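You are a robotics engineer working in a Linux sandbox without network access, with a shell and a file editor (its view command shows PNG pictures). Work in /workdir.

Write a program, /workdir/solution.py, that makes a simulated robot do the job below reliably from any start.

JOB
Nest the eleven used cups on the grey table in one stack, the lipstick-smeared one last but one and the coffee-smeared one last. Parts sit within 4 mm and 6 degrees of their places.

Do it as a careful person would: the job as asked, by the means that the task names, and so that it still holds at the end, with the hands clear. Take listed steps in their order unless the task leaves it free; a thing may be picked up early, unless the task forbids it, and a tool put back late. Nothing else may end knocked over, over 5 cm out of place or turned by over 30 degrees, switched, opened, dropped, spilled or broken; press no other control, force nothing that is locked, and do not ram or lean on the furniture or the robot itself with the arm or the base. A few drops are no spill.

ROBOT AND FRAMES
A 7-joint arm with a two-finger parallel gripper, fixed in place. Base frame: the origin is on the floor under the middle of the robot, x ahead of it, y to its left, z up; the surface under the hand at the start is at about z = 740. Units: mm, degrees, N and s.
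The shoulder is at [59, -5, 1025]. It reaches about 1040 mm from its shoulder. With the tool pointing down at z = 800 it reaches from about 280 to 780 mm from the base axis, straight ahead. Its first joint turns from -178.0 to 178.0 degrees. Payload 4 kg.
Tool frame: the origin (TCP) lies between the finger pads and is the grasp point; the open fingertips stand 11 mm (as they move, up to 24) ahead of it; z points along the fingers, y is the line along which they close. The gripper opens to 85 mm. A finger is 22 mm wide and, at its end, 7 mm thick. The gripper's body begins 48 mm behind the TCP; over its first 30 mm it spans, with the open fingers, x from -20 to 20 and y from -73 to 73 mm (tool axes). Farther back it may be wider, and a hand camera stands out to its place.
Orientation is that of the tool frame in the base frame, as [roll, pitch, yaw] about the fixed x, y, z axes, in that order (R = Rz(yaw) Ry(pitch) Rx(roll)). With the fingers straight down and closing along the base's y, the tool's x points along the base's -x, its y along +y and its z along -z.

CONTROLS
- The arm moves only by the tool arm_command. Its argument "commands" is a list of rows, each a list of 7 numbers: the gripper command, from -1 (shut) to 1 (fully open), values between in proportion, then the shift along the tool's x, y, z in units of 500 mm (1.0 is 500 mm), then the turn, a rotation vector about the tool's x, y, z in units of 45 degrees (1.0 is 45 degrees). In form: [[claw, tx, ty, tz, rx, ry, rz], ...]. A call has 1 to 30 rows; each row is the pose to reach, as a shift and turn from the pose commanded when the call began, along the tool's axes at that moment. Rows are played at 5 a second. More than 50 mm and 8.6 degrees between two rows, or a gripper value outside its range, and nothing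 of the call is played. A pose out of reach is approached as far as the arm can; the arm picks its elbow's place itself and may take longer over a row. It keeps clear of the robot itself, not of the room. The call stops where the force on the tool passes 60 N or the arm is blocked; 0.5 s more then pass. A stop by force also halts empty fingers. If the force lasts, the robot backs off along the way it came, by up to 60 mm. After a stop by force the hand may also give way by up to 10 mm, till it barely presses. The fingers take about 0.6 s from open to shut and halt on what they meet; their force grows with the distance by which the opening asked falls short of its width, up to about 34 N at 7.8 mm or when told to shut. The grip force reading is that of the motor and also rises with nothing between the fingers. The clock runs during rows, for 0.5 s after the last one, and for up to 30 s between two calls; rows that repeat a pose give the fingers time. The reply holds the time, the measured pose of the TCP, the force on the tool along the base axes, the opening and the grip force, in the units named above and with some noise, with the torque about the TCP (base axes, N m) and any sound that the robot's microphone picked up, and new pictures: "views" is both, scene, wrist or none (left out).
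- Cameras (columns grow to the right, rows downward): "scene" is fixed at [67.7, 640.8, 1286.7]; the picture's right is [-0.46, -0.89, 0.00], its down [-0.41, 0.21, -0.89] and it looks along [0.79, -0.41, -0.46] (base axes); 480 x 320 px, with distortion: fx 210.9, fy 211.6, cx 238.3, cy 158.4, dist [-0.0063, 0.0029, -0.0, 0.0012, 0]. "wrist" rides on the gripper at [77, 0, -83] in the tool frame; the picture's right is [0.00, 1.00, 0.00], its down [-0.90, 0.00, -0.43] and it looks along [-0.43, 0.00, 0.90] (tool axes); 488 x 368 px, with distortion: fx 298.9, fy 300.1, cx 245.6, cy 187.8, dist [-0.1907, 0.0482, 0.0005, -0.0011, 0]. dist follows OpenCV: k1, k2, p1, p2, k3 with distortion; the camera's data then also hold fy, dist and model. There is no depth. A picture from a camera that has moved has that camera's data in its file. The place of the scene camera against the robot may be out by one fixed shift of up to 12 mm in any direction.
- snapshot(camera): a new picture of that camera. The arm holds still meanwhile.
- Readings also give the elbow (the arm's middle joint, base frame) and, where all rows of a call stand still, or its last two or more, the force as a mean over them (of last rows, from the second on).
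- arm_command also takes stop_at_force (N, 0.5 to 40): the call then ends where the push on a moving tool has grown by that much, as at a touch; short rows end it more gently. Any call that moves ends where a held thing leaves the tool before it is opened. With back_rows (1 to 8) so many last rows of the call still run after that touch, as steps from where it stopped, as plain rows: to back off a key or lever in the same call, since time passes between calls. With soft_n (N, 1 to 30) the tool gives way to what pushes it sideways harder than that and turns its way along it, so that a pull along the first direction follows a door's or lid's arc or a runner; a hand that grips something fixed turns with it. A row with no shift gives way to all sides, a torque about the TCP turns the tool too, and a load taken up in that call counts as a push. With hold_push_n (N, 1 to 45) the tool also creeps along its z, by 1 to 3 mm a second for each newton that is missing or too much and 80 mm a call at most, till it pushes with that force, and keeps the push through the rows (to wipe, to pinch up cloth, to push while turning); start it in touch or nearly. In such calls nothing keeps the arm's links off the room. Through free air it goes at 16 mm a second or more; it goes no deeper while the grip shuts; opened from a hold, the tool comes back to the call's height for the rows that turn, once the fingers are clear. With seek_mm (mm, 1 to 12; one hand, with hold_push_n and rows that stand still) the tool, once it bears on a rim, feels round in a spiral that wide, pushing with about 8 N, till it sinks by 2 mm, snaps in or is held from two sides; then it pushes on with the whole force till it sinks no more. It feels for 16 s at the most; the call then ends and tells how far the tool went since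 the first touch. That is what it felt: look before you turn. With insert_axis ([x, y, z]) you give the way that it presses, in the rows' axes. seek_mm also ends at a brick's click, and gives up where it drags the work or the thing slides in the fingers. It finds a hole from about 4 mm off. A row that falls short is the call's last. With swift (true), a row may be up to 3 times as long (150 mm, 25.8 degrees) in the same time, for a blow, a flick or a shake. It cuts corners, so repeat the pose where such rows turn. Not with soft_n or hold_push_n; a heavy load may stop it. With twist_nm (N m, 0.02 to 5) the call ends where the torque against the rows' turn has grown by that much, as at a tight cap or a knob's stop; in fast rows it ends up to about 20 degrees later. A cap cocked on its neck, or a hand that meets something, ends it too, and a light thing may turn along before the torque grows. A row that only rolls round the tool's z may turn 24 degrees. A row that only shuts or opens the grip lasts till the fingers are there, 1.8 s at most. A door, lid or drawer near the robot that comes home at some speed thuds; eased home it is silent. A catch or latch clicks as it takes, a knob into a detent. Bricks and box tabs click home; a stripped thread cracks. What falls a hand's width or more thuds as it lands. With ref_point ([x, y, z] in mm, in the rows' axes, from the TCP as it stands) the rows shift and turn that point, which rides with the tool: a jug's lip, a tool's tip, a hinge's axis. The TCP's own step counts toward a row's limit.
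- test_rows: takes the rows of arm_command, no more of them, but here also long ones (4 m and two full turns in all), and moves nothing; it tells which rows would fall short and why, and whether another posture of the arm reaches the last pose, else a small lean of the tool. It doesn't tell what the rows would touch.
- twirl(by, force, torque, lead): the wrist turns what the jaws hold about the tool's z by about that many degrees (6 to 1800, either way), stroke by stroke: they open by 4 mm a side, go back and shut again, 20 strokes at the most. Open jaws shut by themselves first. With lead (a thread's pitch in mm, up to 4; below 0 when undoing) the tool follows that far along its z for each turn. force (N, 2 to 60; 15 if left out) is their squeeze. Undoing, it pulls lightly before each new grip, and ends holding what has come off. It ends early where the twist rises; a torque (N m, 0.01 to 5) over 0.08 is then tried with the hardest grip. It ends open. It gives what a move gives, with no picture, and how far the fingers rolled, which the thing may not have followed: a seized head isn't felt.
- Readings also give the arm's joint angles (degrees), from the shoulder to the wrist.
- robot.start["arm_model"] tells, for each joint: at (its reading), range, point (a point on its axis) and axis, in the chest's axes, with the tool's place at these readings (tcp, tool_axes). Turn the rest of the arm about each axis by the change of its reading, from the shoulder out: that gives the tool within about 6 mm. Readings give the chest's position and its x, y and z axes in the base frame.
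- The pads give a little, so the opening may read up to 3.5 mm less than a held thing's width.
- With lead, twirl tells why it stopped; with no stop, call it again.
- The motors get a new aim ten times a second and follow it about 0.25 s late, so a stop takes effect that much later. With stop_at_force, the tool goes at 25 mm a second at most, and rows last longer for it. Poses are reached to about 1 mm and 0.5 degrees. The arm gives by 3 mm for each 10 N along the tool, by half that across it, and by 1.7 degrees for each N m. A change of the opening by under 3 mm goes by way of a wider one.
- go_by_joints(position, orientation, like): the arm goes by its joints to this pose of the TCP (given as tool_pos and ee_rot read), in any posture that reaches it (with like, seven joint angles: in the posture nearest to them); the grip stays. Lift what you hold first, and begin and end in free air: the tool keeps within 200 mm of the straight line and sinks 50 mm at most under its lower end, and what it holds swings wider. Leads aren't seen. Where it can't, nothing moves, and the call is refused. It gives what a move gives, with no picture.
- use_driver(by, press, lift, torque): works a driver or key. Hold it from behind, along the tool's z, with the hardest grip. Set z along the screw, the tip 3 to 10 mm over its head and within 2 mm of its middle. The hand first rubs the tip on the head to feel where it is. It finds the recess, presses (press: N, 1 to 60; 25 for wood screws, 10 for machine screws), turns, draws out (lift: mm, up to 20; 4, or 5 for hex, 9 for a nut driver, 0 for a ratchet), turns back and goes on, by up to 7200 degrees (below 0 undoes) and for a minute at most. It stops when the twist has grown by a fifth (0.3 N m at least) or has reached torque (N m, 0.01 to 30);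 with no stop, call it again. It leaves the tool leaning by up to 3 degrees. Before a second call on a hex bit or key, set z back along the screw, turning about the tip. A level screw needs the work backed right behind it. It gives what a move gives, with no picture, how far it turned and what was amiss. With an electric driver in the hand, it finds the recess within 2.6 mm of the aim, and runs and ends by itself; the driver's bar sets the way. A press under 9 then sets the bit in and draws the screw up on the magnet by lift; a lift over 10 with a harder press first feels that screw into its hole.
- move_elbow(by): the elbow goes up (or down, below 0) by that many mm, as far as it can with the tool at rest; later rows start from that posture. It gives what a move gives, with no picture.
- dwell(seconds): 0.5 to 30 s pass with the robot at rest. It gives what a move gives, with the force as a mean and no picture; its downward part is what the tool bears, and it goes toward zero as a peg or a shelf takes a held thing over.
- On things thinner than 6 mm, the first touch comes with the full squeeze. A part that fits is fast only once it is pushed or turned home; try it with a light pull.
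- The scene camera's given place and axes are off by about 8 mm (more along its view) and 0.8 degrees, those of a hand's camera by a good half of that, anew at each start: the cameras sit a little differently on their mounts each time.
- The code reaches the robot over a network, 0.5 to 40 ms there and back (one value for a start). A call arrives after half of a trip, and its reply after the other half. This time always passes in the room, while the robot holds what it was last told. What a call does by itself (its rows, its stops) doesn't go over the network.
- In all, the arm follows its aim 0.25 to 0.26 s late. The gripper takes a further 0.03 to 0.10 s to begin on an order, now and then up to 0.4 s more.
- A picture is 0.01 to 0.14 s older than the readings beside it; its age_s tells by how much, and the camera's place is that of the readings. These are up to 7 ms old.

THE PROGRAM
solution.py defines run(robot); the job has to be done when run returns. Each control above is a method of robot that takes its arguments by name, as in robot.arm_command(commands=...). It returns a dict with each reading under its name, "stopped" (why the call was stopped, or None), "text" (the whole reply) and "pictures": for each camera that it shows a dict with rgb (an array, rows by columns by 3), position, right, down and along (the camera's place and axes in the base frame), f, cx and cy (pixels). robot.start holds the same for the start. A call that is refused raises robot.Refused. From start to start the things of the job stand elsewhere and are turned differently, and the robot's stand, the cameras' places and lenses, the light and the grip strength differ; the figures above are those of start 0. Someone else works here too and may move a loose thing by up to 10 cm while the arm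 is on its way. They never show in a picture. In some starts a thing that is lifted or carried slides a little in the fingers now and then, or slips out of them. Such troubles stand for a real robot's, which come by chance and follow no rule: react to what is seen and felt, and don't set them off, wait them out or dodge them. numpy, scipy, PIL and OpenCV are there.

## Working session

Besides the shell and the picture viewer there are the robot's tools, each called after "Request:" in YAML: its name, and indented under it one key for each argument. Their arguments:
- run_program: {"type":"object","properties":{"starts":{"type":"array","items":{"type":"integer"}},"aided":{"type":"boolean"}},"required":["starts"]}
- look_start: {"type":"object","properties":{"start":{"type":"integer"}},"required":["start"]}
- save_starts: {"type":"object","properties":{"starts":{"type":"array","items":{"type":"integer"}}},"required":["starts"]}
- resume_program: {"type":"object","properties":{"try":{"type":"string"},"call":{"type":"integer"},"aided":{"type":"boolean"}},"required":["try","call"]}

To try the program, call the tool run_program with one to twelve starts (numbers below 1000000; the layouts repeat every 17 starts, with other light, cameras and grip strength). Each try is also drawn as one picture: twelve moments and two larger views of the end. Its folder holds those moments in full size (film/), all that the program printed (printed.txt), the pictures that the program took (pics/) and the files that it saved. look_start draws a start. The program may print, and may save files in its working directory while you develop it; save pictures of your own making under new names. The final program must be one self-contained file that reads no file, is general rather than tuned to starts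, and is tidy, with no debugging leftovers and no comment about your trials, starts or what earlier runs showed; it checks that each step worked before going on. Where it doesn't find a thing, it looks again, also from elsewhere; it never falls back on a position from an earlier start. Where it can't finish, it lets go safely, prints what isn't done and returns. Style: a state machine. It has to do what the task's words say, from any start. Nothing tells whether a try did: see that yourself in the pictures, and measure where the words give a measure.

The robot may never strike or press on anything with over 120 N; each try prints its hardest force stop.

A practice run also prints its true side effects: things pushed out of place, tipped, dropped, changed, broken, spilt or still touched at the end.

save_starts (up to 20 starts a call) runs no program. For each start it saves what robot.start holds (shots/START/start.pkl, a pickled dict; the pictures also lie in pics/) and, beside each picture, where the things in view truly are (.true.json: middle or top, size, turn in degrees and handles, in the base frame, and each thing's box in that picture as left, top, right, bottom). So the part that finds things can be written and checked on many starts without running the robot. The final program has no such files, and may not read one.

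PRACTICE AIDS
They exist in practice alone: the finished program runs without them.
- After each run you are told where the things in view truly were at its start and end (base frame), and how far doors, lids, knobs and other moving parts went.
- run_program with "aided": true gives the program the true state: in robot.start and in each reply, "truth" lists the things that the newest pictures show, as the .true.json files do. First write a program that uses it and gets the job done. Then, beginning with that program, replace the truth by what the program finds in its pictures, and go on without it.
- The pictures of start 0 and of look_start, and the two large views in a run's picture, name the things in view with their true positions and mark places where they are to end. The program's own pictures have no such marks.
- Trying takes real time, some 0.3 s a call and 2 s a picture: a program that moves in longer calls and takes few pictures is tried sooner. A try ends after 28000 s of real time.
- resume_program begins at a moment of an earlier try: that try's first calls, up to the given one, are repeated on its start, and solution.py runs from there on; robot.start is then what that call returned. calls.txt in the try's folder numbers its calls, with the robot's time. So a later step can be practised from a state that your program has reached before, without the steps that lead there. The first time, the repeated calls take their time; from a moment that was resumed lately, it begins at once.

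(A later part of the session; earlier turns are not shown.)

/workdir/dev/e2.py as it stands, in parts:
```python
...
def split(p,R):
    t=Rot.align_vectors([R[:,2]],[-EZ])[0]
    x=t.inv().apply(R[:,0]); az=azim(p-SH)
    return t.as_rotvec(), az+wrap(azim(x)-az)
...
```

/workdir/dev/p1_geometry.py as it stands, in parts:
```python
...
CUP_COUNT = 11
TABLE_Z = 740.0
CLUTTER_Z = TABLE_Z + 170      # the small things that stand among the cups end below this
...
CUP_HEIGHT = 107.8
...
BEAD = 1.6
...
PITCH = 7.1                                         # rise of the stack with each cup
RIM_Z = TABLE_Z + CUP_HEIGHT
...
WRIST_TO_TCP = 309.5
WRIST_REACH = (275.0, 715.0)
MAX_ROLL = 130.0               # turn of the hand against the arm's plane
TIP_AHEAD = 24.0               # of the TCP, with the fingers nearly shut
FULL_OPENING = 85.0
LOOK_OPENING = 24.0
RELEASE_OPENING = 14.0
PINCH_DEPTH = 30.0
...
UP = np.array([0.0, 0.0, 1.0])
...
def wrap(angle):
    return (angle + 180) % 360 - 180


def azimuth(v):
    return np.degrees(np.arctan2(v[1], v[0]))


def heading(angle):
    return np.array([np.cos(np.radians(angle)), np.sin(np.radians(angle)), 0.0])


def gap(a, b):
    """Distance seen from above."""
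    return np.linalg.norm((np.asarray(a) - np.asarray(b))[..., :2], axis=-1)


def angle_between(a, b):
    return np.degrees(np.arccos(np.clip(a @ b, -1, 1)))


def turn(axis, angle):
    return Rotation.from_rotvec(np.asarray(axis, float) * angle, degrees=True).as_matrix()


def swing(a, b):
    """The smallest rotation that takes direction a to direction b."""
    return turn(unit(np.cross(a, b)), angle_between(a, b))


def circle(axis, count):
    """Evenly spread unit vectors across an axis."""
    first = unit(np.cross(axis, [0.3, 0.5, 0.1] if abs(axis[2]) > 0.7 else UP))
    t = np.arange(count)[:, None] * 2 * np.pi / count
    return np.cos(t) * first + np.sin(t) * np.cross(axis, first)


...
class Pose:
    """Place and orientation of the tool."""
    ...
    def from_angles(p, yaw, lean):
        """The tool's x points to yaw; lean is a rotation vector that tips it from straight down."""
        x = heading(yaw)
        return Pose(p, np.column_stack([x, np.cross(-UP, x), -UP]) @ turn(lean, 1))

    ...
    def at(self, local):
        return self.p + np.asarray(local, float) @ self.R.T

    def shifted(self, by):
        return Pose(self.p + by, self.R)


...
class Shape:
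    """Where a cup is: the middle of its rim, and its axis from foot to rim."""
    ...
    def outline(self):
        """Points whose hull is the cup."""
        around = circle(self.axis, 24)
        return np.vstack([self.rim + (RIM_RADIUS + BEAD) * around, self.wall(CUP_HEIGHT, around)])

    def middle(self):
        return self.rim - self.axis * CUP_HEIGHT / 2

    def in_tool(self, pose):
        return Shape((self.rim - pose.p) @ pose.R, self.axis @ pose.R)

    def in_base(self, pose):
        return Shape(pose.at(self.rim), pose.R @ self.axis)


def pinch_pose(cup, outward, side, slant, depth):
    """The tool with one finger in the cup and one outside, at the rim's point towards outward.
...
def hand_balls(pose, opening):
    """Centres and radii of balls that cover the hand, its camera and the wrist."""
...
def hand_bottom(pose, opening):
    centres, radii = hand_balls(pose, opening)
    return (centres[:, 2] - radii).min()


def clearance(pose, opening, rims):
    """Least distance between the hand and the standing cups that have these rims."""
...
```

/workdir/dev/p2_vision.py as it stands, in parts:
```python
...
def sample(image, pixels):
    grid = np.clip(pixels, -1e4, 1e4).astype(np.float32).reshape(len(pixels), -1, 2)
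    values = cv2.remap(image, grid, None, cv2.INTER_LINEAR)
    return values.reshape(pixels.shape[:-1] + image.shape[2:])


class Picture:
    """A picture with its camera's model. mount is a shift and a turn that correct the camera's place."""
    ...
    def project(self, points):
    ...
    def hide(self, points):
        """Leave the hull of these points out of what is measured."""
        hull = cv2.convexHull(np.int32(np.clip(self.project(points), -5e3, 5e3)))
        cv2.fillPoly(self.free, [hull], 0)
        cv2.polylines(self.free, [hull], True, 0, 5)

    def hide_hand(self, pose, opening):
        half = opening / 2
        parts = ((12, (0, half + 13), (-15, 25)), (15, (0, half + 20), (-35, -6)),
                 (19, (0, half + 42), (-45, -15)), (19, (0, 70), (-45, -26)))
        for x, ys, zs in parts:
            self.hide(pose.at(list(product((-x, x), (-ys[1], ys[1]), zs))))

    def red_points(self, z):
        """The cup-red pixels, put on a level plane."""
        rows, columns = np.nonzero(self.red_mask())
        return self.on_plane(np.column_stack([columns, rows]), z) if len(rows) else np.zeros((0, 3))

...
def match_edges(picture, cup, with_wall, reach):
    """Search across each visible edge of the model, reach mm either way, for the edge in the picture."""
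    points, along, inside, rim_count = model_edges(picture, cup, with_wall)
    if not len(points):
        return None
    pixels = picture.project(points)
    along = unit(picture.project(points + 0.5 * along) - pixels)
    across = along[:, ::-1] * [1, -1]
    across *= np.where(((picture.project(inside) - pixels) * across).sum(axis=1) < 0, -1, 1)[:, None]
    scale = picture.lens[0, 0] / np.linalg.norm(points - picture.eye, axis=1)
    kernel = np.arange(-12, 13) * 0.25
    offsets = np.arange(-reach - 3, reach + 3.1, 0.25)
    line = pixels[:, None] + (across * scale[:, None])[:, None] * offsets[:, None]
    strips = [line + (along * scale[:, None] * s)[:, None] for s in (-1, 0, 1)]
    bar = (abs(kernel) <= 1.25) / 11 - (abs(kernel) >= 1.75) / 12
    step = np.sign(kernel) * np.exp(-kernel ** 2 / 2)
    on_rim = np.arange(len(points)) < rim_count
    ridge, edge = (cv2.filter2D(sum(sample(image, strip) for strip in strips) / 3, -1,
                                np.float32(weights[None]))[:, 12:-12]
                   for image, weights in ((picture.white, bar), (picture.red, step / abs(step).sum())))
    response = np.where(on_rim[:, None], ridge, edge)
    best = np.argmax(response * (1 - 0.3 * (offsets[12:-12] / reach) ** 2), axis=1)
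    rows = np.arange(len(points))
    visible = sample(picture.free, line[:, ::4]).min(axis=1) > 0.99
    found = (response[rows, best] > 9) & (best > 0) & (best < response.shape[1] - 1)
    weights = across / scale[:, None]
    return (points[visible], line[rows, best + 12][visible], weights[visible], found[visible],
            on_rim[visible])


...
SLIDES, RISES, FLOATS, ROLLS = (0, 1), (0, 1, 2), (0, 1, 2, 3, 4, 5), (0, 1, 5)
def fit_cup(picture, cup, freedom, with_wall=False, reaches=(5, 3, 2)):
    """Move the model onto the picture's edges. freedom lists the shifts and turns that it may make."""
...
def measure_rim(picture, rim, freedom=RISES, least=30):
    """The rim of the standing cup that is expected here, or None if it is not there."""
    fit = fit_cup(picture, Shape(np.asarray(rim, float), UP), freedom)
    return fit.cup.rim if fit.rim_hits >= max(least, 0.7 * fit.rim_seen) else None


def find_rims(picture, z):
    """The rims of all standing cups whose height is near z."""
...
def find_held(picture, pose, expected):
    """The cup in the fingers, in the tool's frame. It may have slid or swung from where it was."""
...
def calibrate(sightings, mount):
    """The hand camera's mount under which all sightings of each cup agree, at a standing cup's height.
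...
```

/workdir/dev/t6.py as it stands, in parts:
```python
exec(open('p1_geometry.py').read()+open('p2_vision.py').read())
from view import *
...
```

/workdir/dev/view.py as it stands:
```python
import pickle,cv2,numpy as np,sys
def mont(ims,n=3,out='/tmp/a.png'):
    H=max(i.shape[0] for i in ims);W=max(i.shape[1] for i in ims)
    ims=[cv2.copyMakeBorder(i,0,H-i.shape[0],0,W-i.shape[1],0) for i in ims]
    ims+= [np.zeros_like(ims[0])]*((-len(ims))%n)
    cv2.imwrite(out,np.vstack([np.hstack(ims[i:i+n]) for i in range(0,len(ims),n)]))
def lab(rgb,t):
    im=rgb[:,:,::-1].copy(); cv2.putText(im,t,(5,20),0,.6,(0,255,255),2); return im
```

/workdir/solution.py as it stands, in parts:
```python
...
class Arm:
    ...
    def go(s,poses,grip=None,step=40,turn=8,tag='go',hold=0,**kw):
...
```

View /tmp/a.png

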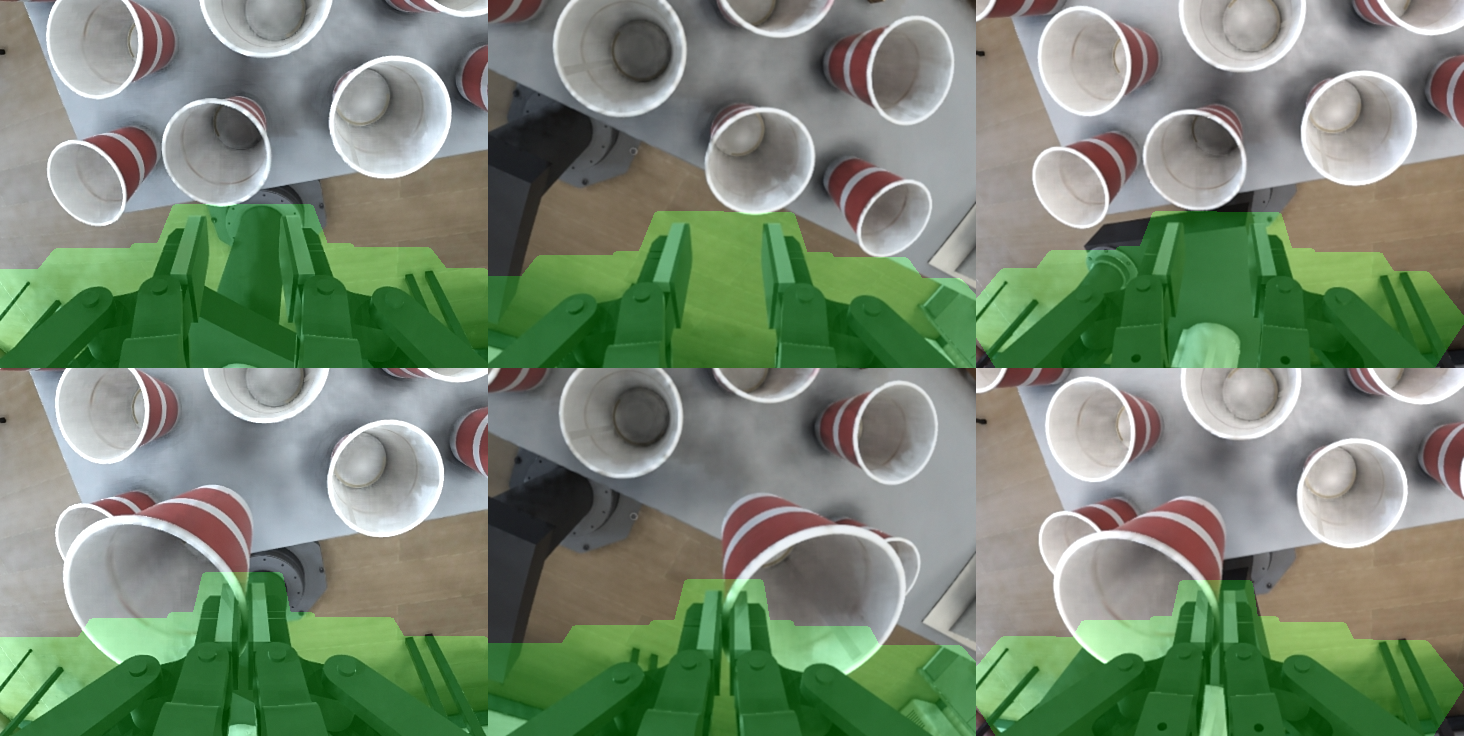

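```bash
cd /workdir/dev; python3 - <<'E'
s=open('p2_vision.py').read()
s=s.replace("""        parts = ((12, (0, half + 13), (-15, 25)), (15, (0, half + 20), (-35, -6)),
                 (19, (0, half + 42), (-45, -15)), (19, (0, 70), (-45, -26)))
        for x, ys, zs in parts:
            self.hide(pose.at(list(product((-x, x), (-ys[1], ys[1]), zs))))
""","""        for x, y, front in ((11, half + 11, 24), (14, half + 17, -13), (17, half + 33, -24), (18, 65, -36)):
            self.hide(pose.at(list(product((-x, x), (-y, y), (-48, front)))))
""")
s=s.replace("""    visible = sample(picture.free, line[:, ::4]).min(axis=1) > 0.99
""","""    from_rim = np.linalg.norm(pixels[:, None] - pixels[None, on_rim], axis=2).min(axis=1, initial=1e4)
    visible = (sample(picture.free, line[:, ::4]).min(axis=1) > 0.99) & (on_rim | (from_rim > 5 * scale))
""")
open('p2_vision.py','w').write(s)
E
cat > p3_arm.py <<'E'
# --------------------------------------------------------------------------------------- arm

class Arm:
    """Moves the tool, works the fingers and takes pictures."""

    def __init__(self, robot):
        self.robot = robot
        self.reading = robot.start
        self.grip = FULL_OPENING
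        self.mount = np.zeros(6)
        points = robot.start["arm_model"]["point"]
        self.shoulder = np.array(robot.start["chest position"]) + [points[0][0], points[0][1], points[1][2]]

    @property
    def pose(self):
        R = Rotation.from_euler("xyz", self.reading["ee_rot"], degrees=True).as_matrix()
        return Pose(np.array(self.reading["tool_pos"], float), R)

    @property
    def opening(self):
        return self.reading["opening"]

    def wrist(self, pose):
        return pose.at([0, 0, -WRIST_TO_TCP]) - self.shoulder

    def yaw(self, pose):
        """The hand's yaw, counted so that going between two of them never passes the last joint's stop."""
        plane = azimuth(self.wrist(pose))
        return plane + wrap(pose.angles()[0] - plane)

    def reaches(self, pose):
        wrist = self.wrist(pose)
        return (WRIST_REACH[0] < np.linalg.norm(wrist) < WRIST_REACH[1] and np.hypot(*wrist[:2]) > 170
                and abs(self.yaw(pose) - azimuth(wrist)) < MAX_ROLL)

    def path(self, goal, speed, pivot, arc):
        """Poses, a row apart, that ease from here to the goal."""
        start = self.pose
        ends = np.array([start.at(pivot), goal.at(pivot)]) - self.shoulder
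        yaws = np.array([self.yaw(start), self.yaw(goal)])
        leans = np.array([start.angles()[1], goal.angles()[1]])
        radii, bearings = gap(ends, np.zeros(3)), np.array([azimuth(end) for end in ends])
        length = np.linalg.norm(ends[1] - ends[0]) * (1.3 if arc else 1)
        angle = abs(yaws[1] - yaws[0]) + np.linalg.norm(leans[1] - leans[0])
        count = int(max(length / (speed / 5), angle / 6.3)) + 2
        poses = []
        for s in np.arange(1, count + 1) / count:
            s = (s + s * s * (3 - 2 * s)) / 2
            mix = np.array([1 - s, s])
            place = mix @ ends
            if arc:
                place = heading(mix @ bearings) * (mix @ radii) + place[2] * UP
            pose = Pose.from_angles(self.shoulder + place, mix @ yaws, mix @ leans)
            poses.append(pose.shifted(-pose.R @ pivot))
        return poses

    def move(self, goal, speed=150, pivot=np.zeros(3), arc=False, guard=None, grip=None):
        """Go to a pose and come to rest; pivot is the point of the tool that goes straight.

        With guard, a touch of that force ends the move. Tells whether the tool got there.
        """
        self.grip = self.grip if grip is None else grip
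        options = {} if guard is None else {"stop_at_force": guard}
        for _ in range(8):
            start = self.pose
            poses = self.path(goal, speed, pivot, arc) + [goal] * 2
            self.play([(start.R.T @ (pose.p - start.p), start.R.T @ pose.R) for pose in poses[:26]], **options)
            if self.reading["stopped"] or len(poses) <= 26:
                break
        here = self.pose
        return (not self.reading["stopped"] and np.linalg.norm(here.p - goal.p) < 8
                and Rotation.from_matrix(here.R.T @ goal.R).magnitude() < np.radians(3))

    def play(self, steps, **options):
        claw = 2 * self.grip / FULL_OPENING - 1
        rows = [np.r_[claw, shift / 500, Rotation.from_matrix(R).as_rotvec(degrees=True) / 45].tolist()
                for shift, R in steps]
        self.reading = self.robot.arm_command(commands=rows, **options)

    def set_grip(self, opening):
        self.grip = opening
        self.play([(np.zeros(3), np.eye(3))])

    def take_posture(self, goal):
        """Go to a pose with the elbow straight above the line from shoulder to wrist."""
        plane = azimuth(self.wrist(goal))
        angles = Rotation.from_matrix(goal.R).as_euler("xyz", degrees=True)
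        like = [plane, 15, 0, 75, 0, 85, self.yaw(goal) - plane]
        try:
            self.reading = self.robot.go_by_joints(position=goal.p.tolist(), orientation=angles.tolist(),
                                                   like=[float(angle) for angle in like])
        except self.robot.Refused:
            return False
        return not self.reading["stopped"]

    def look(self):
        picture = Picture(self.robot.snapshot(camera="wrist")["pictures"]["wrist"], self.mount)
        picture.hide_hand(self.pose, self.opening)
        return picture


E
cat > p4_job.py <<'E'
# --------------------------------------------------------------------------------------- job

@dataclass(eq=False)
class Pile:
    """One standing cup, or several in each other. rim is that of the top one."""
    rim: np.ndarray
    count: int = 1
    pink: float = None      # None until it has been looked into
    brown: float = None


class Job:
    """The state machine. Each state is a method that returns the next one."""

    def __init__(self, robot):
        self.arm = Arm(robot)
        self.scene = Picture(robot.start["pictures"]["scene"])
        self.piles = []          # all standing cups, the stack among them
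        self.sites = []          # places where a cup has stood: table with nothing else on it
        self.stack = None
        self.target = None       # the cup that is being fetched
        self.grasp = None        # how it is to be pinched
        self.held = None         # its shape in the tool's frame, once it is in the fingers
        self.clue = None         # where to look first for what is missing
        self.sightings = []      # what the camera is calibrated from
        self.setbacks = 0
        self.problem = None

    def run(self):
        state = self.prepare
        while state is not None:
            state = state()

    # ---- what is known

    def loose(self):
        return [pile for pile in self.piles if pile is not self.stack]

    def rims(self, *left_out):
        return [pile.rim for pile in self.piles if pile not in left_out]

    def missing(self):
        return CUP_COUNT - sum(pile.count for pile in self.piles) - (self.held is not None)

    def ceiling(self):
        """The height above which the hand may travel."""
        return max([CLUTTER_Z] + [rim[2] for rim in self.rims()]) + 15

    def strangeness(self, pose):
        """How far the low parts of the hand stick out from the cups' sites, where things may stand."""
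        centres, radii = hand_balls(pose, LOOK_OPENING)
        outside = gap(centres[:, None], np.array(self.sites)[None]).min(axis=1) + radii - 70
        return np.maximum(outside, 0) @ np.where(centres[:, 2] - radii < CLUTTER_Z, 1.0, 0.1)

    def setback(self, what, state):
        print(what)
        self.setbacks += 1
        if self.setbacks > 40:
            self.problem = "too many setbacks"
            return self.give_up
        return state

    # ---- looking

    def viewpoint(self, point, distance, roll=None):
        """A tool pose from which the camera looks down on a point, clear of the fingers in the picture."""
        inward = heading(azimuth(self.arm.shoulder - point))
        plane, now = azimuth(-inward), self.arm.yaw(self.arm.pose)
        wanted = now if roll is None else plane + roll
        for slope in (0, 8, -8, 16, -16, 24, 32, 40):
            tip = turn(np.cross(UP, inward), slope)
            options = []
            for yaw in plane + np.arange(-120, 121, 15):
                R = tip @ Pose.from_angles(point, yaw, [0, 12, 0]).R
                pose = Pose(point + tip @ UP * distance - R @ CAMERA_AT, R)
                pose = pose.shifted(UP * max(0, self.ceiling() - hand_bottom(pose, LOOK_OPENING)))
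                if self.arm.reaches(pose):
                    options.append((abs(yaw - wanted), pose))
            if options:
                return min(options, key=lambda option: option[0])[1]
        return None

    def look_at(self, point, distance, roll=None):
        pose = self.viewpoint(np.asarray(point, float), distance, roll)
        if pose is not None:
            self.travel(pose)
        return self.look()

    def look(self):
        picture = self.arm.look()
        if self.held is not None:
            picture.hide(self.held.in_base(self.arm.pose).outline())
        return picture

    def rise(self):
        """Go straight up until the hand and what it holds are above everything."""
        pose = self.arm.pose
        bottom = hand_bottom(pose, self.arm.opening)
        if self.held is not None:
            bottom = min(bottom, self.held.in_base(pose).outline()[:, 2].min())
        if bottom < self.ceiling() - 5:
            self.arm.move(pose.shifted(UP * (self.ceiling() - bottom)), speed=100)

    def travel(self, pose):
        """Go to a pose above everything; if the arm falls short, go by way of its plain posture."""
        self.rise()
        if self.held is not None:
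            return self.arm.move(pose)
        joints = self.arm.reading["joint angles"]
        if abs(joints[2]) < 50 and self.arm.move(pose, speed=180, arc=True, grip=LOOK_OPENING):
            return True
        self.arm.move(self.arm.pose.shifted(UP * max(0, self.ceiling() + 120 - self.arm.pose.p[2])))
        plane = azimuth(self.arm.wrist(pose))
        self.arm.take_posture(self.high_pose(plane, self.arm.yaw(pose) - plane))
        return self.arm.move(pose, arc=True, grip=LOOK_OPENING)

    def high_pose(self, plane, roll):
        place = self.arm.shoulder + 450 * heading(plane)
        return Pose.from_angles(np.r_[place[:2], TABLE_Z + 400], plane + roll, np.zeros(3))

    def sweep_points(self):
        """Points on an arc round the robot, those with the most red in the scene picture first."""
        red = self.scene.red_points(TABLE_Z + CUP_HEIGHT / 2)
        points = [np.r_[(self.arm.shoulder + 530 * heading(plane))[:2], RIM_Z] for plane in range(-120, 121, 20)]
        return sorted(points, key=lambda point: -np.sum(gap(red, point) < 250))

    def note_rims(self, picture):
        """Bring the list of standing cups up to date with a picture."""
        rims = []
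        for z in {RIM_Z, self.stack.rim[2] if self.stack else RIM_Z}:
            for rim in find_rims(picture, z):
                if (RIM_Z - 25 < rim[2] < RIM_Z + 90 and gap(rim, self.arm.shoulder) < 950
                        and all(gap(rim, other) > 30 for other in rims)):
                    rims.append(rim)
        for pile in list(self.piles):
            if all(gap(pile.rim, rim) > 30 for rim in rims):
                fit = fit_cup(picture, Shape(pile.rim, UP), SLIDES)
                if fit.rim_seen > 54 and fit.support < 0.5:
                    self.piles.remove(pile)
        for rim in rims:
            if all(gap(rim, pile.rim) > 30 for pile in self.piles):
                self.piles = [pile for pile in self.piles if gap(rim, pile.rim) > 70] + [Pile(rim)]
        self.note_sightings(picture, rims)

    def note_sightings(self, picture, rims):
        if self.sightings is not None:
            self.sightings += [(picture, (rim - picture.eye) @ picture.axes) for rim in rims]

    # ---- states

    def prepare(self):
        self.arm.move(self.arm.pose.shifted(UP * max(0, TABLE_Z + 380 - self.arm.pose.p[2])), grip=LOOK_OPENING)
        plane = azimuth(self.sweep_points()[0] - self.arm.shoulder)
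        self.arm.take_posture(self.high_pose(plane, 90))
        return self.survey

    def survey(self):
        """Look over the table from high up until all cups are accounted for."""
        for roll in (90, -90):
            for point in self.sweep_points():
                self.note_rims(self.look_at(point, 370, roll))
                if self.missing() <= 0:
                    break
            if self.sightings:
                self.arm.mount = calibrate(self.sightings, self.arm.mount)
            if self.missing() <= 0:
                break
        return self.inspect

    def inspect(self):
        """Look into each cup that is new, for its exact place and its smears."""
        fresh = sorted((pile for pile in self.piles if pile.pink is None),
                       key=lambda pile: azimuth(pile.rim - self.arm.shoulder))
        seen = []
        for index, pile in enumerate(fresh):
            roll = None if self.sightings is None else 100 - 200 * index / len(fresh)
            picture = self.look_at(np.r_[pile.rim[:2], max(pile.rim[2], RIM_Z)], 165, roll)
            rims = find_rims(picture, pile.rim[2])
            self.note_sightings(picture, rims)
            rim = min(rims, key=lambda rim: gap(rim, pile.rim), default=None)
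            if rim is None or gap(rim, pile.rim) > 30:
                self.piles.remove(pile)
                self.clue = pile.rim
                continue
            pile.pink, pile.brown = smears(picture, rim)
            seen.append((pile, picture, (rim - picture.eye) @ picture.axes))
        if self.sightings:
            self.arm.mount = calibrate(self.sightings, self.arm.mount)
            self.sightings = None
        for pile, picture, local in seen:
            pile.rim = picture.eye + picture.axes @ local
            pile.count = max(1, 1 + round((pile.rim[2] - RIM_Z) / PITCH))
            self.sites.append(pile.rim.copy())
        return self.choose

    def search(self):
        """Look for what is not where it was: first around the clue, then over the whole table."""
        for roll in (None, 90, -90, 0):
            self.note_rims(self.look_at(np.r_[self.clue[:2], RIM_Z], 300, roll))
            if self.missing() <= 0:
                return self.inspect
        self.problem = "a cup is lost"
        return self.give_up

    def choose(self):
        """Pick the stack's first cup if there is none yet, and the cup to go in next."""
        if self.missing() != 0:
            self.problem = f"{self.missing()} missing"
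            return self.give_up
        loose = self.loose()
        if not loose:
            return self.finish
        coffee = max(loose, key=lambda pile: pile.brown)
        lipstick = max((pile for pile in loose if pile is not coffee), key=lambda pile: pile.pink, default=None)
        plain = [pile for pile in loose if pile not in (coffee, lipstick)]
        if self.stack is None:
            self.stack = max(plain, key=self.shelter)
            return self.choose
        self.target = min(plain, key=lambda pile: gap(pile.rim, self.stack.rim), default=lipstick or coffee)
        return self.approach

    def shelter(self, pile):
        """How well a cup suits as the stack's foot: deep among the others, and in easy reach."""
        hull = cv2.convexHull(np.float32([rim[:2] for rim in self.rims()]))
        depth = cv2.pointPolygonTest(hull, tuple(map(float, pile.rim[:2])), True)
        return depth - 2 * max(0, abs(gap(pile.rim, self.arm.shoulder) - 480) - 140)

    def plan_pinch(self):
        """The best way to pinch the target: in reach, clear of the other cups, from the side of free table."""
        cup = Shape(self.target.rim, UP)
        others = self.rims(self.target)
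        sites = np.array([site for site in self.sites if gap(site, cup.rim) > 50])
        options = []
        for slant in (0, 12, -12, 24, -24, 34, -34):
            for bearing, side in product(range(0, 360, 15), (1, -1)):
                grasp = (heading(bearing), side, slant, PINCH_DEPTH - abs(slant) / 8)
                pose = pinch_pose(cup, *grasp)
                if not (self.arm.reaches(pose) and self.arm.reaches(self.above(pose))):
                    continue
                room = clearance(pose, LOOK_OPENING, others)
                behind = cup.rim + 90 * heading(bearing)
                cost = (6 * abs(slant) + 12 * max(0, 15 - room) + 1000 * (room < 2) + self.strangeness(pose)
                        + gap(sites, behind).min() + max(0, 90 - gap(np.array(others), behind).min())
                        + 0.1 * abs(self.arm.yaw(pose) - self.arm.yaw(self.arm.pose)))
                options.append((cost, grasp))
        return min(options, key=lambda option: option[0])[1] if options else None

    def above(self, pose):
        return pose.shifted(UP * (self.ceiling() - hand_bottom(pose, LOOK_OPENING)))

    def lost_target(self, what):
        self.piles.remove(self.target)
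        self.clue = self.target.rim
        return self.setback(what, self.search)

    def approach(self):
        """Bring the hand over the cup and see that the cup is still there."""
        self.grasp = self.plan_pinch()
        if self.grasp is None:
            self.problem = "a cup is out of reach"
            return self.give_up
        if not self.travel(self.above(pinch_pose(Shape(self.target.rim, UP), *self.grasp))):
            return self.setback("The hand did not get over the cup.", self.choose)
        rim = measure_rim(self.look(), self.target.rim, SLIDES)
        if rim is None:
            return self.lost_target("The cup is not where it was.")
        self.target.rim = rim
        return self.pinch

    def pinch(self):
        """Lower the fingers astride the rim and shut them."""
        cup = Shape(self.target.rim, UP)
        arrived = self.arm.move(pinch_pose(cup, *self.grasp), guard=3)
        rim = measure_rim(self.look(), cup.rim, SLIDES, least=15) if arrived else None
        if rim is None or gap(rim, cup.rim) > 5:
            return self.lost_target("The cup is not between the fingers.")
        self.arm.set_grip(0)
        if self.arm.opening < 2:
            self.arm.set_grip(LOOK_OPENING)
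            return self.lost_target("The fingers shut on nothing.")
        self.held = cup.in_tool(self.arm.pose)
        self.piles.remove(self.target)
        return self.lift

    def measure_held(self):
        """Look at the cup in the fingers. Gives the picture with the cup hidden, or None if it is gone."""
        if self.arm.opening < 2:
            return None
        picture = self.arm.look()
        held = find_held(picture, self.arm.pose, self.held)
        if held is None:
            print('held not seen')
            return None
        self.held = held
        picture.hide(held.in_base(self.arm.pose).outline())
        return picture

    def dropped(self):
        """The cup has left the fingers: let it come to rest, then find it."""
        self.clue = self.held.in_base(self.arm.pose).middle()
        self.held = None
        self.arm.reading = self.arm.robot.dwell(seconds=1.5)
        return self.setback("The cup slipped out of the fingers.", self.search)

    def carry_height(self):
        """Height of the held cup's rim at which its foot clears all standing cups."""
        return max(rim[2] for rim in self.rims()) + CUP_HEIGHT + 15

    def lift(self):
        """Lift the cup above the others, drawing it in if it is at the end of the arm's reach."""
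        pose = self.arm.pose
        goal = pose.shifted(UP * (self.carry_height() - self.held.in_base(pose).rim[2]))
        inward = heading(azimuth(self.arm.shoulder - goal.p))
        goal = next((goal.shifted(inward * by) for by in range(0, 60, 5)
                     if self.arm.reaches(goal.shifted(inward * by))), goal)
        self.arm.move(goal, speed=80)
        return self.carry if self.measure_held() is not None else self.dropped

    def seated(self, yaw):
        """The tool pose with the held cup upright in the stack, as low as the fingertips allow."""
        R = Pose.from_angles(np.zeros(3), yaw, np.zeros(3)).R @ swing(self.held.axis, -UP)
        pose = Pose(self.stack.rim + UP * (PITCH + 2) - R @ self.held.rim, R)
        tips = pose.at(list(product((-11, 11), (-10, 10), [TIP_AHEAD])))
        return pose.shifted(UP * max(0, self.stack.rim[2] + BEAD + 3 - tips[:, 2].min()))

    def hovering(self, yaw):
        pose = self.seated(yaw)
        return pose.shifted(UP * (self.carry_height() - self.held.in_base(pose).rim[2]))

    def plan_yaw(self):
        """The yaw at which the hand best fits over the stack."""
        now = self.arm.yaw(self.arm.pose)
        options = []
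        for yaw in now + np.arange(-180, 180, 10):
            pose = self.seated(yaw)
            if self.arm.reaches(pose) and self.arm.reaches(self.hovering(yaw)):
                room = clearance(pose, RELEASE_OPENING, self.rims(self.stack))
                cost = 12 * max(0, 15 - room) + 1000 * (room < 2) + self.strangeness(pose)
                options.append((cost + 0.5 * abs(self.arm.yaw(pose) - now), yaw))
        return min(options)[1] if options else None

    def carry(self):
        """Bring the cup upright over the stack, and look at both."""
        self.yaw = self.plan_yaw()
        for _ in range(4):
            self.arm.move(self.hovering(self.yaw), speed=120, pivot=self.held.middle())
            picture = self.measure_held()
            if picture is None:
                return self.dropped
            rim = measure_rim(picture, self.stack.rim, SLIDES, least=14)
            if rim is None or gap(rim, self.stack.rim) > 4:
                self.problem = f"stack moved {rim} {self.stack.rim}"
                return self.give_up
            cup = self.held.in_base(self.arm.pose)
            if gap(cup.middle(), self.stack.rim) < 4 and angle_between(cup.axis, UP) < 3:
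                return self.insert
        return self.setback("The cup does not come to rest over the stack.", self.carry)

    def insert(self):
        """Lower the cup into the stack and let it go."""
        self.arm.move(self.hovering(self.yaw), pivot=self.held.middle())
        arrived = self.arm.move(self.seated(self.yaw), guard=2.5)
        self.measure_held()
        if not arrived:
            print('insert stop', self.arm.reading['stopped'], self.arm.pose.p - self.seated(self.yaw).p)
        self.arm.set_grip(RELEASE_OPENING)
        self.held = None
        return self.check

    def check(self):
        """See that the stack has grown by one cup."""
        expected = self.stack.rim + UP * PITCH
        picture = self.look_at(expected, 165)
        rim = measure_rim(picture, expected)
        if rim is None or abs(rim[2] - expected[2]) > 2.5:
            self.problem = f"check failed {rim} {expected}"
            return self.give_up
        self.stack.count += 1
        self.stack.rim = np.r_[rim[:2], RIM_Z + PITCH * (self.stack.count - 1)]
        return self.choose

    def finish(self):
        self.arm.move(self.arm.pose.shifted(UP * 60))
        print("The cups are nested in one stack.")

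    def give_up(self):
        print("Not done:", self.problem)


def run(robot):
    Job(robot).run()
E
sed -i 's/^TIP_AHEAD = /CAMERA_AT = np.array([77.0, 0.0, -83.0])\nTIP_AHEAD = /' p1_geometry.py
cat > wrap.py <<'E'


# ---- development wrapper
import pickle as _pk, os as _os
class _Spy:
    def __init__(s, r): s.r=r; s.start=r.start; s.Refused=r.Refused; s.log=[]; s.last=r.start; s.state=''; s.n=0
    def __getattr__(s, name):
        def call(**kw):
            rep=getattr(s.r,name)(**kw); s.n+=1
            if 'tool_pos' in rep: s.last=rep
            e=dict(n=s.n,call=name,state=s.state,kw={k:v for k,v in kw.items() if k!='commands'},rows=len(kw.get('commands',[])),read={k:v for k,v in s.last.items() if k not in('pictures','truth','arm_model')},truth=rep.get('truth'),mount=s.job.arm.mount.copy())
            for c,p in (rep.get('pictures') or {}).items():
                p=dict(p); p['png']=cv2.imencode('.png',p.pop('rgb'))[1]; e['pic']=p; e['cam']=c
            s.log.append(e)
            return rep
        return call
def run(robot):
    spy=_Spy(robot); job=Job(spy); spy.job=job
    if '_hook' in globals(): _hook(job,spy)
    state=_first(job) if '_first' in globals() else job.prepare
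    trace=[]
    try:
        while state is not None:
            spy.state=state.__name__
            trace.append((spy.n,spy.state,[(p.rim.copy(),p.count,p.pink,p.brown,p is job.stack) for p in job.piles],None if job.held is None else (job.held.rim,job.held.axis),job.grasp))
            state=state()
    finally:
        _pk.dump(dict(log=spy.log,trace=trace),open('log.pkl','wb'))
E
cat > hook1.py <<'E'
def _hook(job,spy):
    global smears
    def smears(picture,rim):
        t=min(spy.log[-1]['truth'],key=lambda t:gap(t['centre'],rim))
        return float('lip' in t['name']),float('coffee' in t['name'])
E
cat p1_geometry.py p2_vision.py p3_arm.py p4_job.py wrap.py hook1.py > ../solution.py; python3 t6.py | head -8; python3 -c "
exec(open('../solution.py').read())
p=Pose.from_angles(np.zeros(3),0,[0,12,0]); print(p.R@[-.43,0,.9], p.angles())"
```

```text
004_start8 13 27 [ 1.26  3.31  2.97 -0.48 -0.14  0.15] [1.83 3.84 3.03] [-0.39 -0.24  0.2 ] 2.157120943069458
lift0 [ 0.8 -0.4 -0.3] 0.7 1 [  0.1 -38.3  15.2] [-0.01 -0.16 -0.99] 31 31 30 38 0.0
lift1 [-0.5  0.3 -0.3] 0.8 1 [-0.1 38.5 15.6] [-0.02  0.15 -0.99] 31 31 32 38 0.0
lift2 [ 0.1  0.4 -0.4] 0.2 0 [ 0.8 38.3 14.4] [ 0.    0.16 -0.99] 31 31 30 35 0.0
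lift3 [-0.  -0.2 -0.5] 0.8 1 [  0.7 -38.5  14.9] [-0.01 -0.16 -0.99] 31 31 27 38 1.0
lift4 [ 1.  -0.4 -0.5] 0.8 1 [  1.1 -38.7  15.5] [ 0.01 -0.16 -0.99] 31 31 26 34 0.0
lift5 [-1.1  0.1  0.4] 0.5 1 [-0.1 38.  15. ] [ 0.    0.16 -0.99] 31 31 31 37 0.0
lift6 [ 0.4 -0.4  0.1] 0.5 1 [ -0.3 -38.6  14.8] [-0.01 -0.16 -0.99] 30 30 30 38 0.0
[-0.23348295  0.         -0.96973487] (np.float64(0.0), array([ 0., 12.,  0.]))
```

Request:
run_program:
  starts: [0,1,5,12]
  aided: true

```text
start 0: the program ran to its end; ended at 343 s after 194 calls; force stops 0; side effects: none; picture: runs/006_start0/film.png
truly, at the start (base frame, mm): white-banded paper cup middle [432.0, 286.0, 794.0], turned 51.0 degrees; white-banded paper cup middle [395.0, 175.0, 794.0], turned -136.0 degrees; white-banded paper cup middle [758.0, -79.0, 794.0], turned 96.0 degrees; white-banded paper cup middle [513.0, 110.0, 794.0], turned 180.0 degrees; white-banded paper cup middle [476.0, 436.0, 794.0], turned -139.0 degrees; white-banded paper cup middle [604.0, 19.0, 794.0], turned -87.0 degrees; white-banded paper cup middle [714.0, 54.0, 794.0], turned -41.0 degrees; white-banded paper cup middle [362.0, 385.0, 794.0], turned 36.0 degrees; white-banded paper cup middle [598.0, 541.0, 794.0], turned 148.0 degrees; lipstick-smeared banded cup middle [626.0, 135.0, 794.0], turned -15.0 degrees; coffee-smeared banded cup middle [537.0, 223.0, 794.0], turned -15.0 degrees; menu sign middle [653.0, 245.0, 776.0], turned 135.0 degrees; square post middle [718.0, 180.0, 815.0], turned 135.0 degrees; parts holder middle [693.0, 205.0, 752.0], turned 135.0 degrees; square post middle [757.0, 141.0, 815.0], turned 135.0 degrees; red dripper lid middle [581.0, 355.0, 757.0], turned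 135.0 degrees
truly, at the end (base frame, mm): white-banded paper cup middle [432.0, 286.0, 794.0], turned 51.0 degrees; white-banded paper cup middle [432.0, 286.0, 801.0], turned -51.0 degrees; white-banded paper cup middle [432.0, 286.0, 851.0], turned 93.0 degrees; white-banded paper cup middle [432.0, 286.0, 822.0], turned 154.0 degrees; white-banded paper cup middle [432.0, 286.0, 815.0], turned -89.0 degrees; white-banded paper cup middle [432.0, 286.0, 836.0], turned -87.0 degrees; white-banded paper cup middle [432.0, 286.0, 844.0], turned -41.0 degrees; white-banded paper cup middle [432.0, 286.0, 808.0], turned 26.0 degrees; white-banded paper cup middle [432.0, 286.0, 829.0], turned 169.0 degrees; lipstick-smeared banded cup middle [432.0, 286.0, 858.0], turned -19.0 degrees; coffee-smeared banded cup middle [432.0, 286.0, 865.0], turned -13.0 degrees; red dripper lid middle [581.0, 355.0, 757.0], turned 135.0 degrees; menu sign middle [653.0, 245.0, 776.0], turned 135.0 degrees; coffee glass middle [704.0, 322.0, 781.0], turned 135.0 degrees; teal dripper lid middle [662.0, 435.0, 757.0], turned 135.0 degrees; square post middle [718.0, 180.0, 815.0], turned 135.0 degrees
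held not seen
held not seen
held not seen
held not seen
held not seen
held not seen
The cups are nested in one stack.

start 1: the program ran to its end; ended at 344 s after 199 calls; force stops 0; side effects: none; picture: runs/006_start1/film.png
truly, at the start (base frame, mm): white-banded paper cup middle [97.0, 438.0, 794.0], turned 90.0 degrees; white-banded paper cup middle [160.0, 341.0, 794.0], turned 135.0 degrees; white-banded paper cup middle [576.0, 328.0, 794.0], turned -170.0 degrees; white-banded paper cup middle [285.0, 341.0, 794.0], turned -135.0 degrees; white-banded paper cup middle [16.0, 545.0, 794.0], turned 167.0 degrees; white-banded paper cup middle [410.0, 341.0, 794.0], turned -45.0 degrees; white-banded paper cup middle [472.0, 438.0, 794.0], turned 0.0 degrees; white-banded paper cup middle [35.0, 341.0, 794.0], turned 45.0 degrees; white-banded paper cup middle [39.0, 676.0, 794.0], turned 88.0 degrees; lipstick-smeared banded cup middle [347.0, 438.0, 794.0], turned 30.0 degrees; coffee-smeared banded cup middle [222.0, 438.0, 794.0], turned 30.0 degrees; square post middle [380.0, 535.0, 815.0], turned -180.0 degrees; square post middle [435.0, 535.0, 815.0], turned -180.0 degrees; menu sign middle [288.0, 535.0, 776.0], turned -180.0 degrees; parts holder middle [345.0, 535.0, 752.0], turned -180.0 degrees
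truly, at the end (base frame, mm): white-banded paper cup middle [98.0, 435.0, 794.0], turned 91.0 degrees; white-banded paper cup middle [98.0, 435.0, 808.0], turned -176.0 degrees; white-banded paper cup middle [99.0, 435.0, 851.0], turned -171.0 degrees; white-banded paper cup middle [98.0, 435.0, 822.0], turned -92.0 degrees; white-banded paper cup middle [98.0, 435.0, 815.0], turned 126.0 degrees; white-banded paper cup middle [98.0, 435.0, 836.0], turned -45.0 degrees; white-banded paper cup middle [99.0, 435.0, 844.0], turned 0.0 degrees; white-banded paper cup middle [98.0, 435.0, 801.0], turned 64.0 degrees; white-banded paper cup middle [98.0, 435.0, 829.0], turned 86.0 degrees; lipstick-smeared banded cup middle [99.0, 435.0, 858.0], turned 24.0 degrees; coffee-smeared banded cup middle [99.0, 435.0, 865.0], turned 25.0 degrees; red dripper lid middle [160.0, 562.0, 757.0], turned -180.0 degrees; menu sign middle [288.0, 535.0, 776.0], turned -180.0 degrees; coffee glass middle [270.0, 625.0, 781.0], turned -180.0 degrees; teal dripper lid middle [160.0, 676.0, 757.0], turned -180.0 degrees; square post middle [380.0, 535.0, 815.0], turned -180.0 degrees
held not seen
held not seen
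held not seen
held not seen
held not seen
held not seen
held not seen
held not seen
held not seen
The cups are nested in one stack.

start 5: the program ran to its end; ended at 355 s after 198 calls; force stops 0; side effects: none; picture: runs/006_start5/film.png
truly, at the start (base frame, mm): white-banded paper cup middle [448.0, 16.0, 794.0], turned -5.0 degrees; white-banded paper cup middle [341.0, -60.0, 794.0], turned 45.0 degrees; white-banded paper cup middle [332.0, -452.0, 794.0], turned 79.0 degrees; white-banded paper cup middle [341.0, -185.0, 794.0], turned 135.0 degrees; white-banded paper cup middle [550.0, 65.0, 794.0], turned -180.0 degrees; white-banded paper cup middle [318.0, -305.0, 794.0], turned -92.0 degrees; white-banded paper cup middle [438.0, -372.0, 794.0], turned -90.0 degrees; white-banded paper cup middle [341.0, 65.0, 794.0], turned -45.0 degrees; white-banded paper cup middle [680.0, 55.0, 794.0], turned -168.0 degrees; lipstick-smeared banded cup middle [433.0, -246.0, 794.0], turned -73.0 degrees; coffee-smeared banded cup middle [444.0, -101.0, 794.0], turned -81.0 degrees; square post middle [535.0, -335.0, 815.0], turned 90.0 degrees; square post middle [535.0, -280.0, 815.0], turned 90.0 degrees; menu sign middle [535.0, -188.0, 776.0], turned 90.0 degrees; parts holder middle [535.0, -245.0, 752.0], turned 90.0 degrees
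truly, at the end (base frame, mm): white-banded paper cup middle [449.0, 14.0, 794.0], turned -4.0 degrees; white-banded paper cup middle [449.0, 14.0, 815.0], turned -5.0 degrees; white-banded paper cup middle [449.0, 13.0, 851.0], turned 80.0 degrees; white-banded paper cup middle [449.0, 14.0, 822.0], turned 142.0 degrees; white-banded paper cup middle [449.0, 14.0, 801.0], turned 179.0 degrees; white-banded paper cup middle [449.0, 14.0, 836.0], turned -93.0 degrees; white-banded paper cup middle [449.0, 13.0, 844.0], turned -80.0 degrees; white-banded paper cup middle [449.0, 14.0, 808.0], turned -43.0 degrees; white-banded paper cup middle [449.0, 14.0, 829.0], turned -174.0 degrees; lipstick-smeared banded cup middle [449.0, 13.0, 858.0], turned -70.0 degrees; coffee-smeared banded cup middle [449.0, 13.0, 865.0], turned -83.0 degrees; red dripper lid middle [562.0, -60.0, 757.0], turned 90.0 degrees; menu sign middle [535.0, -188.0, 776.0], turned 90.0 degrees; teal dripper lid middle [676.0, -60.0, 757.0], turned 90.0 degrees; coffee glass middle [625.0, -170.0, 781.0], turned 90.0 degrees; parts holder middle [535.0, -245.0, 752.0], turned 90.0 degrees
held not seen
held not seen
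held not seen
held not seen
held not seen
held not seen
held not seen
held not seen
held not seen
The cups are nested in one stack.

start 12: the program ran to its end; ended at 343 s after 194 calls; force stops 0; side effects: none; picture: runs/006_start12/film.png
truly, at the start (base frame, mm): white-banded paper cup middle [415.0, 143.0, 794.0], turned 45.0 degrees; white-banded paper cup middle [390.0, 22.0, 794.0], turned 90.0 degrees; white-banded paper cup middle [705.0, -253.0, 794.0], turned 141.0 degrees; white-banded paper cup middle [478.0, -66.0, 794.0], turned -180.0 degrees; white-banded paper cup middle [440.0, 274.0, 794.0], turned -144.0 degrees; white-banded paper cup middle [566.0, -155.0, 794.0], turned -90.0 degrees; white-banded paper cup middle [679.0, -130.0, 794.0], turned -45.0 degrees; white-banded paper cup middle [301.0, 110.0, 794.0], turned 0.0 degrees; white-banded paper cup middle [569.0, 344.0, 794.0], turned 47.0 degrees; lipstick-smeared banded cup middle [590.0, -42.0, 794.0], turned -15.0 degrees; coffee-smeared banded cup middle [502.0, 47.0, 794.0], turned -15.0 degrees; menu sign middle [617.0, 69.0, 776.0], turned 135.0 degrees; square post middle [682.0, 4.0, 815.0], turned 135.0 degrees; red dripper lid middle [546.0, 178.0, 757.0], turned 135.0 degrees; coffee glass middle [668.0, 145.0, 781.0], turned 135.0 degrees; parts holder middle [658.0, 28.0, 752.0], turned 135.0 degrees
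truly, at the end (base frame, mm): white-banded paper cup middle [417.0, 142.0, 794.0], turned 44.0 degrees; white-banded paper cup middle [417.0, 142.0, 808.0], turned 148.0 degrees; white-banded paper cup middle [417.0, 142.0, 851.0], turned 141.0 degrees; white-banded paper cup middle [417.0, 142.0, 822.0], turned -179.0 degrees; white-banded paper cup middle [417.0, 142.0, 815.0], turned -167.0 degrees; white-banded paper cup middle [417.0, 142.0, 836.0], turned -97.0 degrees; white-banded paper cup middle [417.0, 142.0, 844.0], turned -47.0 degrees; white-banded paper cup middle [417.0, 142.0, 801.0], turned 14.0 degrees; white-banded paper cup middle [417.0, 142.0, 829.0], turned 45.0 degrees; lipstick-smeared banded cup middle [417.0, 142.0, 858.0], turned -14.0 degrees; coffee-smeared banded cup middle [417.0, 142.0, 865.0], turned -14.0 degrees; red dripper lid middle [546.0, 178.0, 757.0], turned 135.0 degrees; menu sign middle [617.0, 69.0, 776.0], turned 135.0 degrees; coffee glass middle [668.0, 145.0, 781.0], turned 135.0 degrees; teal dripper lid middle [626.0, 259.0, 757.0], turned 135.0 degrees; square post middle [682.0, 4.0, 815.0], turned 135.0 degrees
held not seen
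held not seen
held not seen
held not seen
held not seen
held not seen
held not seen
held not seen
held not seen
The cups are nested in one stack.
```

```bash
cd /workdir/dev; cat > an.py <<'E'
import pickle,sys,glob
exec(open('/workdir/dev/p1_geometry.py').read()+open('/workdir/dev/p2_vision.py').read())
from view import *
def load(run):
    d=pickle.load(open(f'/workdir/runs/{run}/log.pkl','rb')); return d['log'],d['trace']
def pose_of(e): return Pose(np.array(e['read']['tool_pos'],float),Rotation.from_euler('xyz',e['read']['ee_rot'],degrees=True).as_matrix())
def rgb_of(e): return cv2.imdecode(e['pic']['png'],1)
def pic_of(e,mount=None):
    p=Picture(dict(e['pic'],rgb=rgb_of(e)),e['mount'] if mount is None else mount)
    if e['cam']=='wrist': p.hide_hand(pose_of(e),e['read']['opening'])
    return p
def events(run):
    log,tr=load(run); out=[]; k=0; prev=None
    for n,st,piles,held,g in tr:
        if st=='lift': k+=1; prev=held
        elif held is not None and prev is not None:
            d=np.linalg.norm(held[0]-prev[0]); a=angle_between(held[1],prev[1])
            if d>3.5 or a>4: out.append(f'#{k} call{n} before {st}: drim={(held[0]-prev[0]).round()} ang={a:.0f} slant={g[2]}')
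            prev=held
        if st in('dropped','search','give_up','right'): out.append(f'#{k} call{n} {st}')
    stops=[(e['n'],e['state'],e['read']['stopped'][8:50]) for e in log if e['call']!='snapshot' and e['read']['stopped']]
    print(run,'mount',log[-1]['mount'].round(1),out,stops)
if __name__=='__main__':
    for r in sorted(glob.glob(f'/workdir/runs/{sys.argv[1]}*')): events(r.split('/')[-1])
E
python3 an.py 006; cat > t7.py <<'E'
from an import *
rows=[]
for run in ('006_start0','006_start1','006_start5','006_start12'):
    log,tr=load(run); m=log[-1]['mount']; row=[]
    for e in log:
        if e['state']=='inspect' and 'pic' in e:
            p=pic_of(e,m); t=min(e['truth'],key=lambda t:gap(t['centre'],p.eye)+1000*('cup' not in t['name']))
            u=p.project(np.array(t['centre'])+[0,0,54]).astype(int)
            im=cv2.copyMakeBorder(rgb_of(e),100,100,100,100,0)[u[1]+10:u[1]+190,u[0]+10:u[0]+190]
            row.append((t['name'][0],lab(im,t['name'][0])))
    row.sort(key=lambda r:r[0]); rows+= [r[1] for r in row[:8]]
mont(rows,8)
E
python3 t7.py
```

```text
006_start0 mount [-0.7  1.8  5.3 -0.2 -0.2  0.3] [] []
006_start1 mount [  2.2  -1.5 -16.3  -0.3   0.1  -0.4] ['#4 call90 before carry: drim=[ 1. -1. 18.] ang=6 slant=0', '#6 call122 before carry: drim=[ 1. -3. -7.] ang=1 slant=0', '#6 call124 before insert: drim=[ 0. -0. -4.] ang=0 slant=0'] []
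006_start12 mount [-3.8 -2.5 -4.6 -0.  -0.3 -0. ] ['#2 call55 before carry: drim=[ 1. -1. 28.] ang=11 slant=0', '#7 call138 before insert: drim=[-0. -0. -5.] ang=0 slant=0'] []
006_start5 mount [ 3.2  0.6  1.1 -0.   0.1 -0.3] ['#2 call57 before carry: drim=[ 2. -0. -3.] ang=1 slant=0', '#5 call105 before carry: drim=[ 1.  0. -5.] ang=2 slant=0', '#7 call139 before insert: drim=[-0.  0. -6.] ang=1 slant=0', '#8 call155 before insert: drim=[ 0.  0. -7.] ang=0 slant=0'] []
```

View /tmp/a.png

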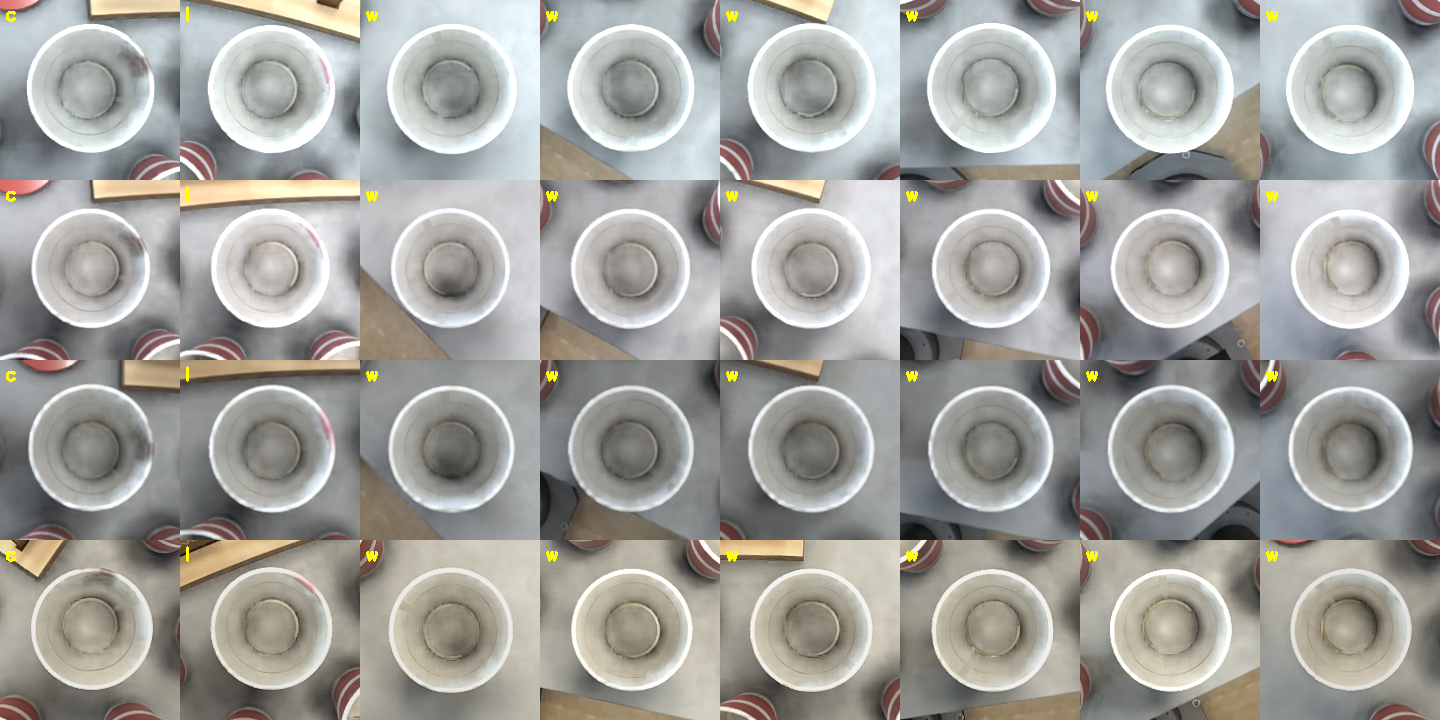

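```bash
cd /workdir/dev; cat > t8.py <<'E'
from an import *
ims=[]
for run in ('006_start1','006_start5','006_start12'):
    log,tr=load(run)
    for i,(n,st,piles,held,g) in enumerate(tr):
        if st in('carry','insert') and held is not None:
            e=log[n-1]; pose=pose_of(e); h=Shape(*held).in_base(pose)
            t=max([t for t in e['truth'] if 'cup' in t['name']],key=lambda t:t['centre'][2])
            err=h.middle()-t['centre']; p=pic_of(e); f=fit_cup(p,h,FLOATS,True,(2,))
            if np.linalg.norm(err)>2.2 or held[0][2]>8:
                print(run,n,st,err.round(1),round(angle_between(h.axis,UP),1),t['tilt'],held[0].round(),f.rim_hits,f.rim_seen,f.wall_hits,f.wall_seen,e['read']['opening'])
                im=lab(rgb_of(e),f'{run} {n}'); P,T,W,F,O=match_edges(p,h,True,2)
                for u,ok in zip(p.project(P),F): cv2.circle(im,(int(u[0]+.5),int(u[1]+.5)),1,(0,255,0) if ok else (255,0,0),-1)
                ims.append(im)
mont(ims[:9])
E
python3 t8.py
```

```text
006_start1 90 carry [-1.   1.2 -0.2] 6.2 6 [ 1. 37. 18.] 32 32 32 38 5.2
006_start1 92 insert [-1.6  1.1  0.5] 0.2 0 [ 1. 37. 17.] 32 32 34 40 5.2
006_start12 55 carry [-0.5  0.8 -0. ] 11.3 11 [ 0. 37. 27.] 34 34 38 42 4.7
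006_start12 57 insert [-1.   0.2 -0.1] 0.2 0 [ 1. 36. 26.] 34 34 35 41 4.7
```

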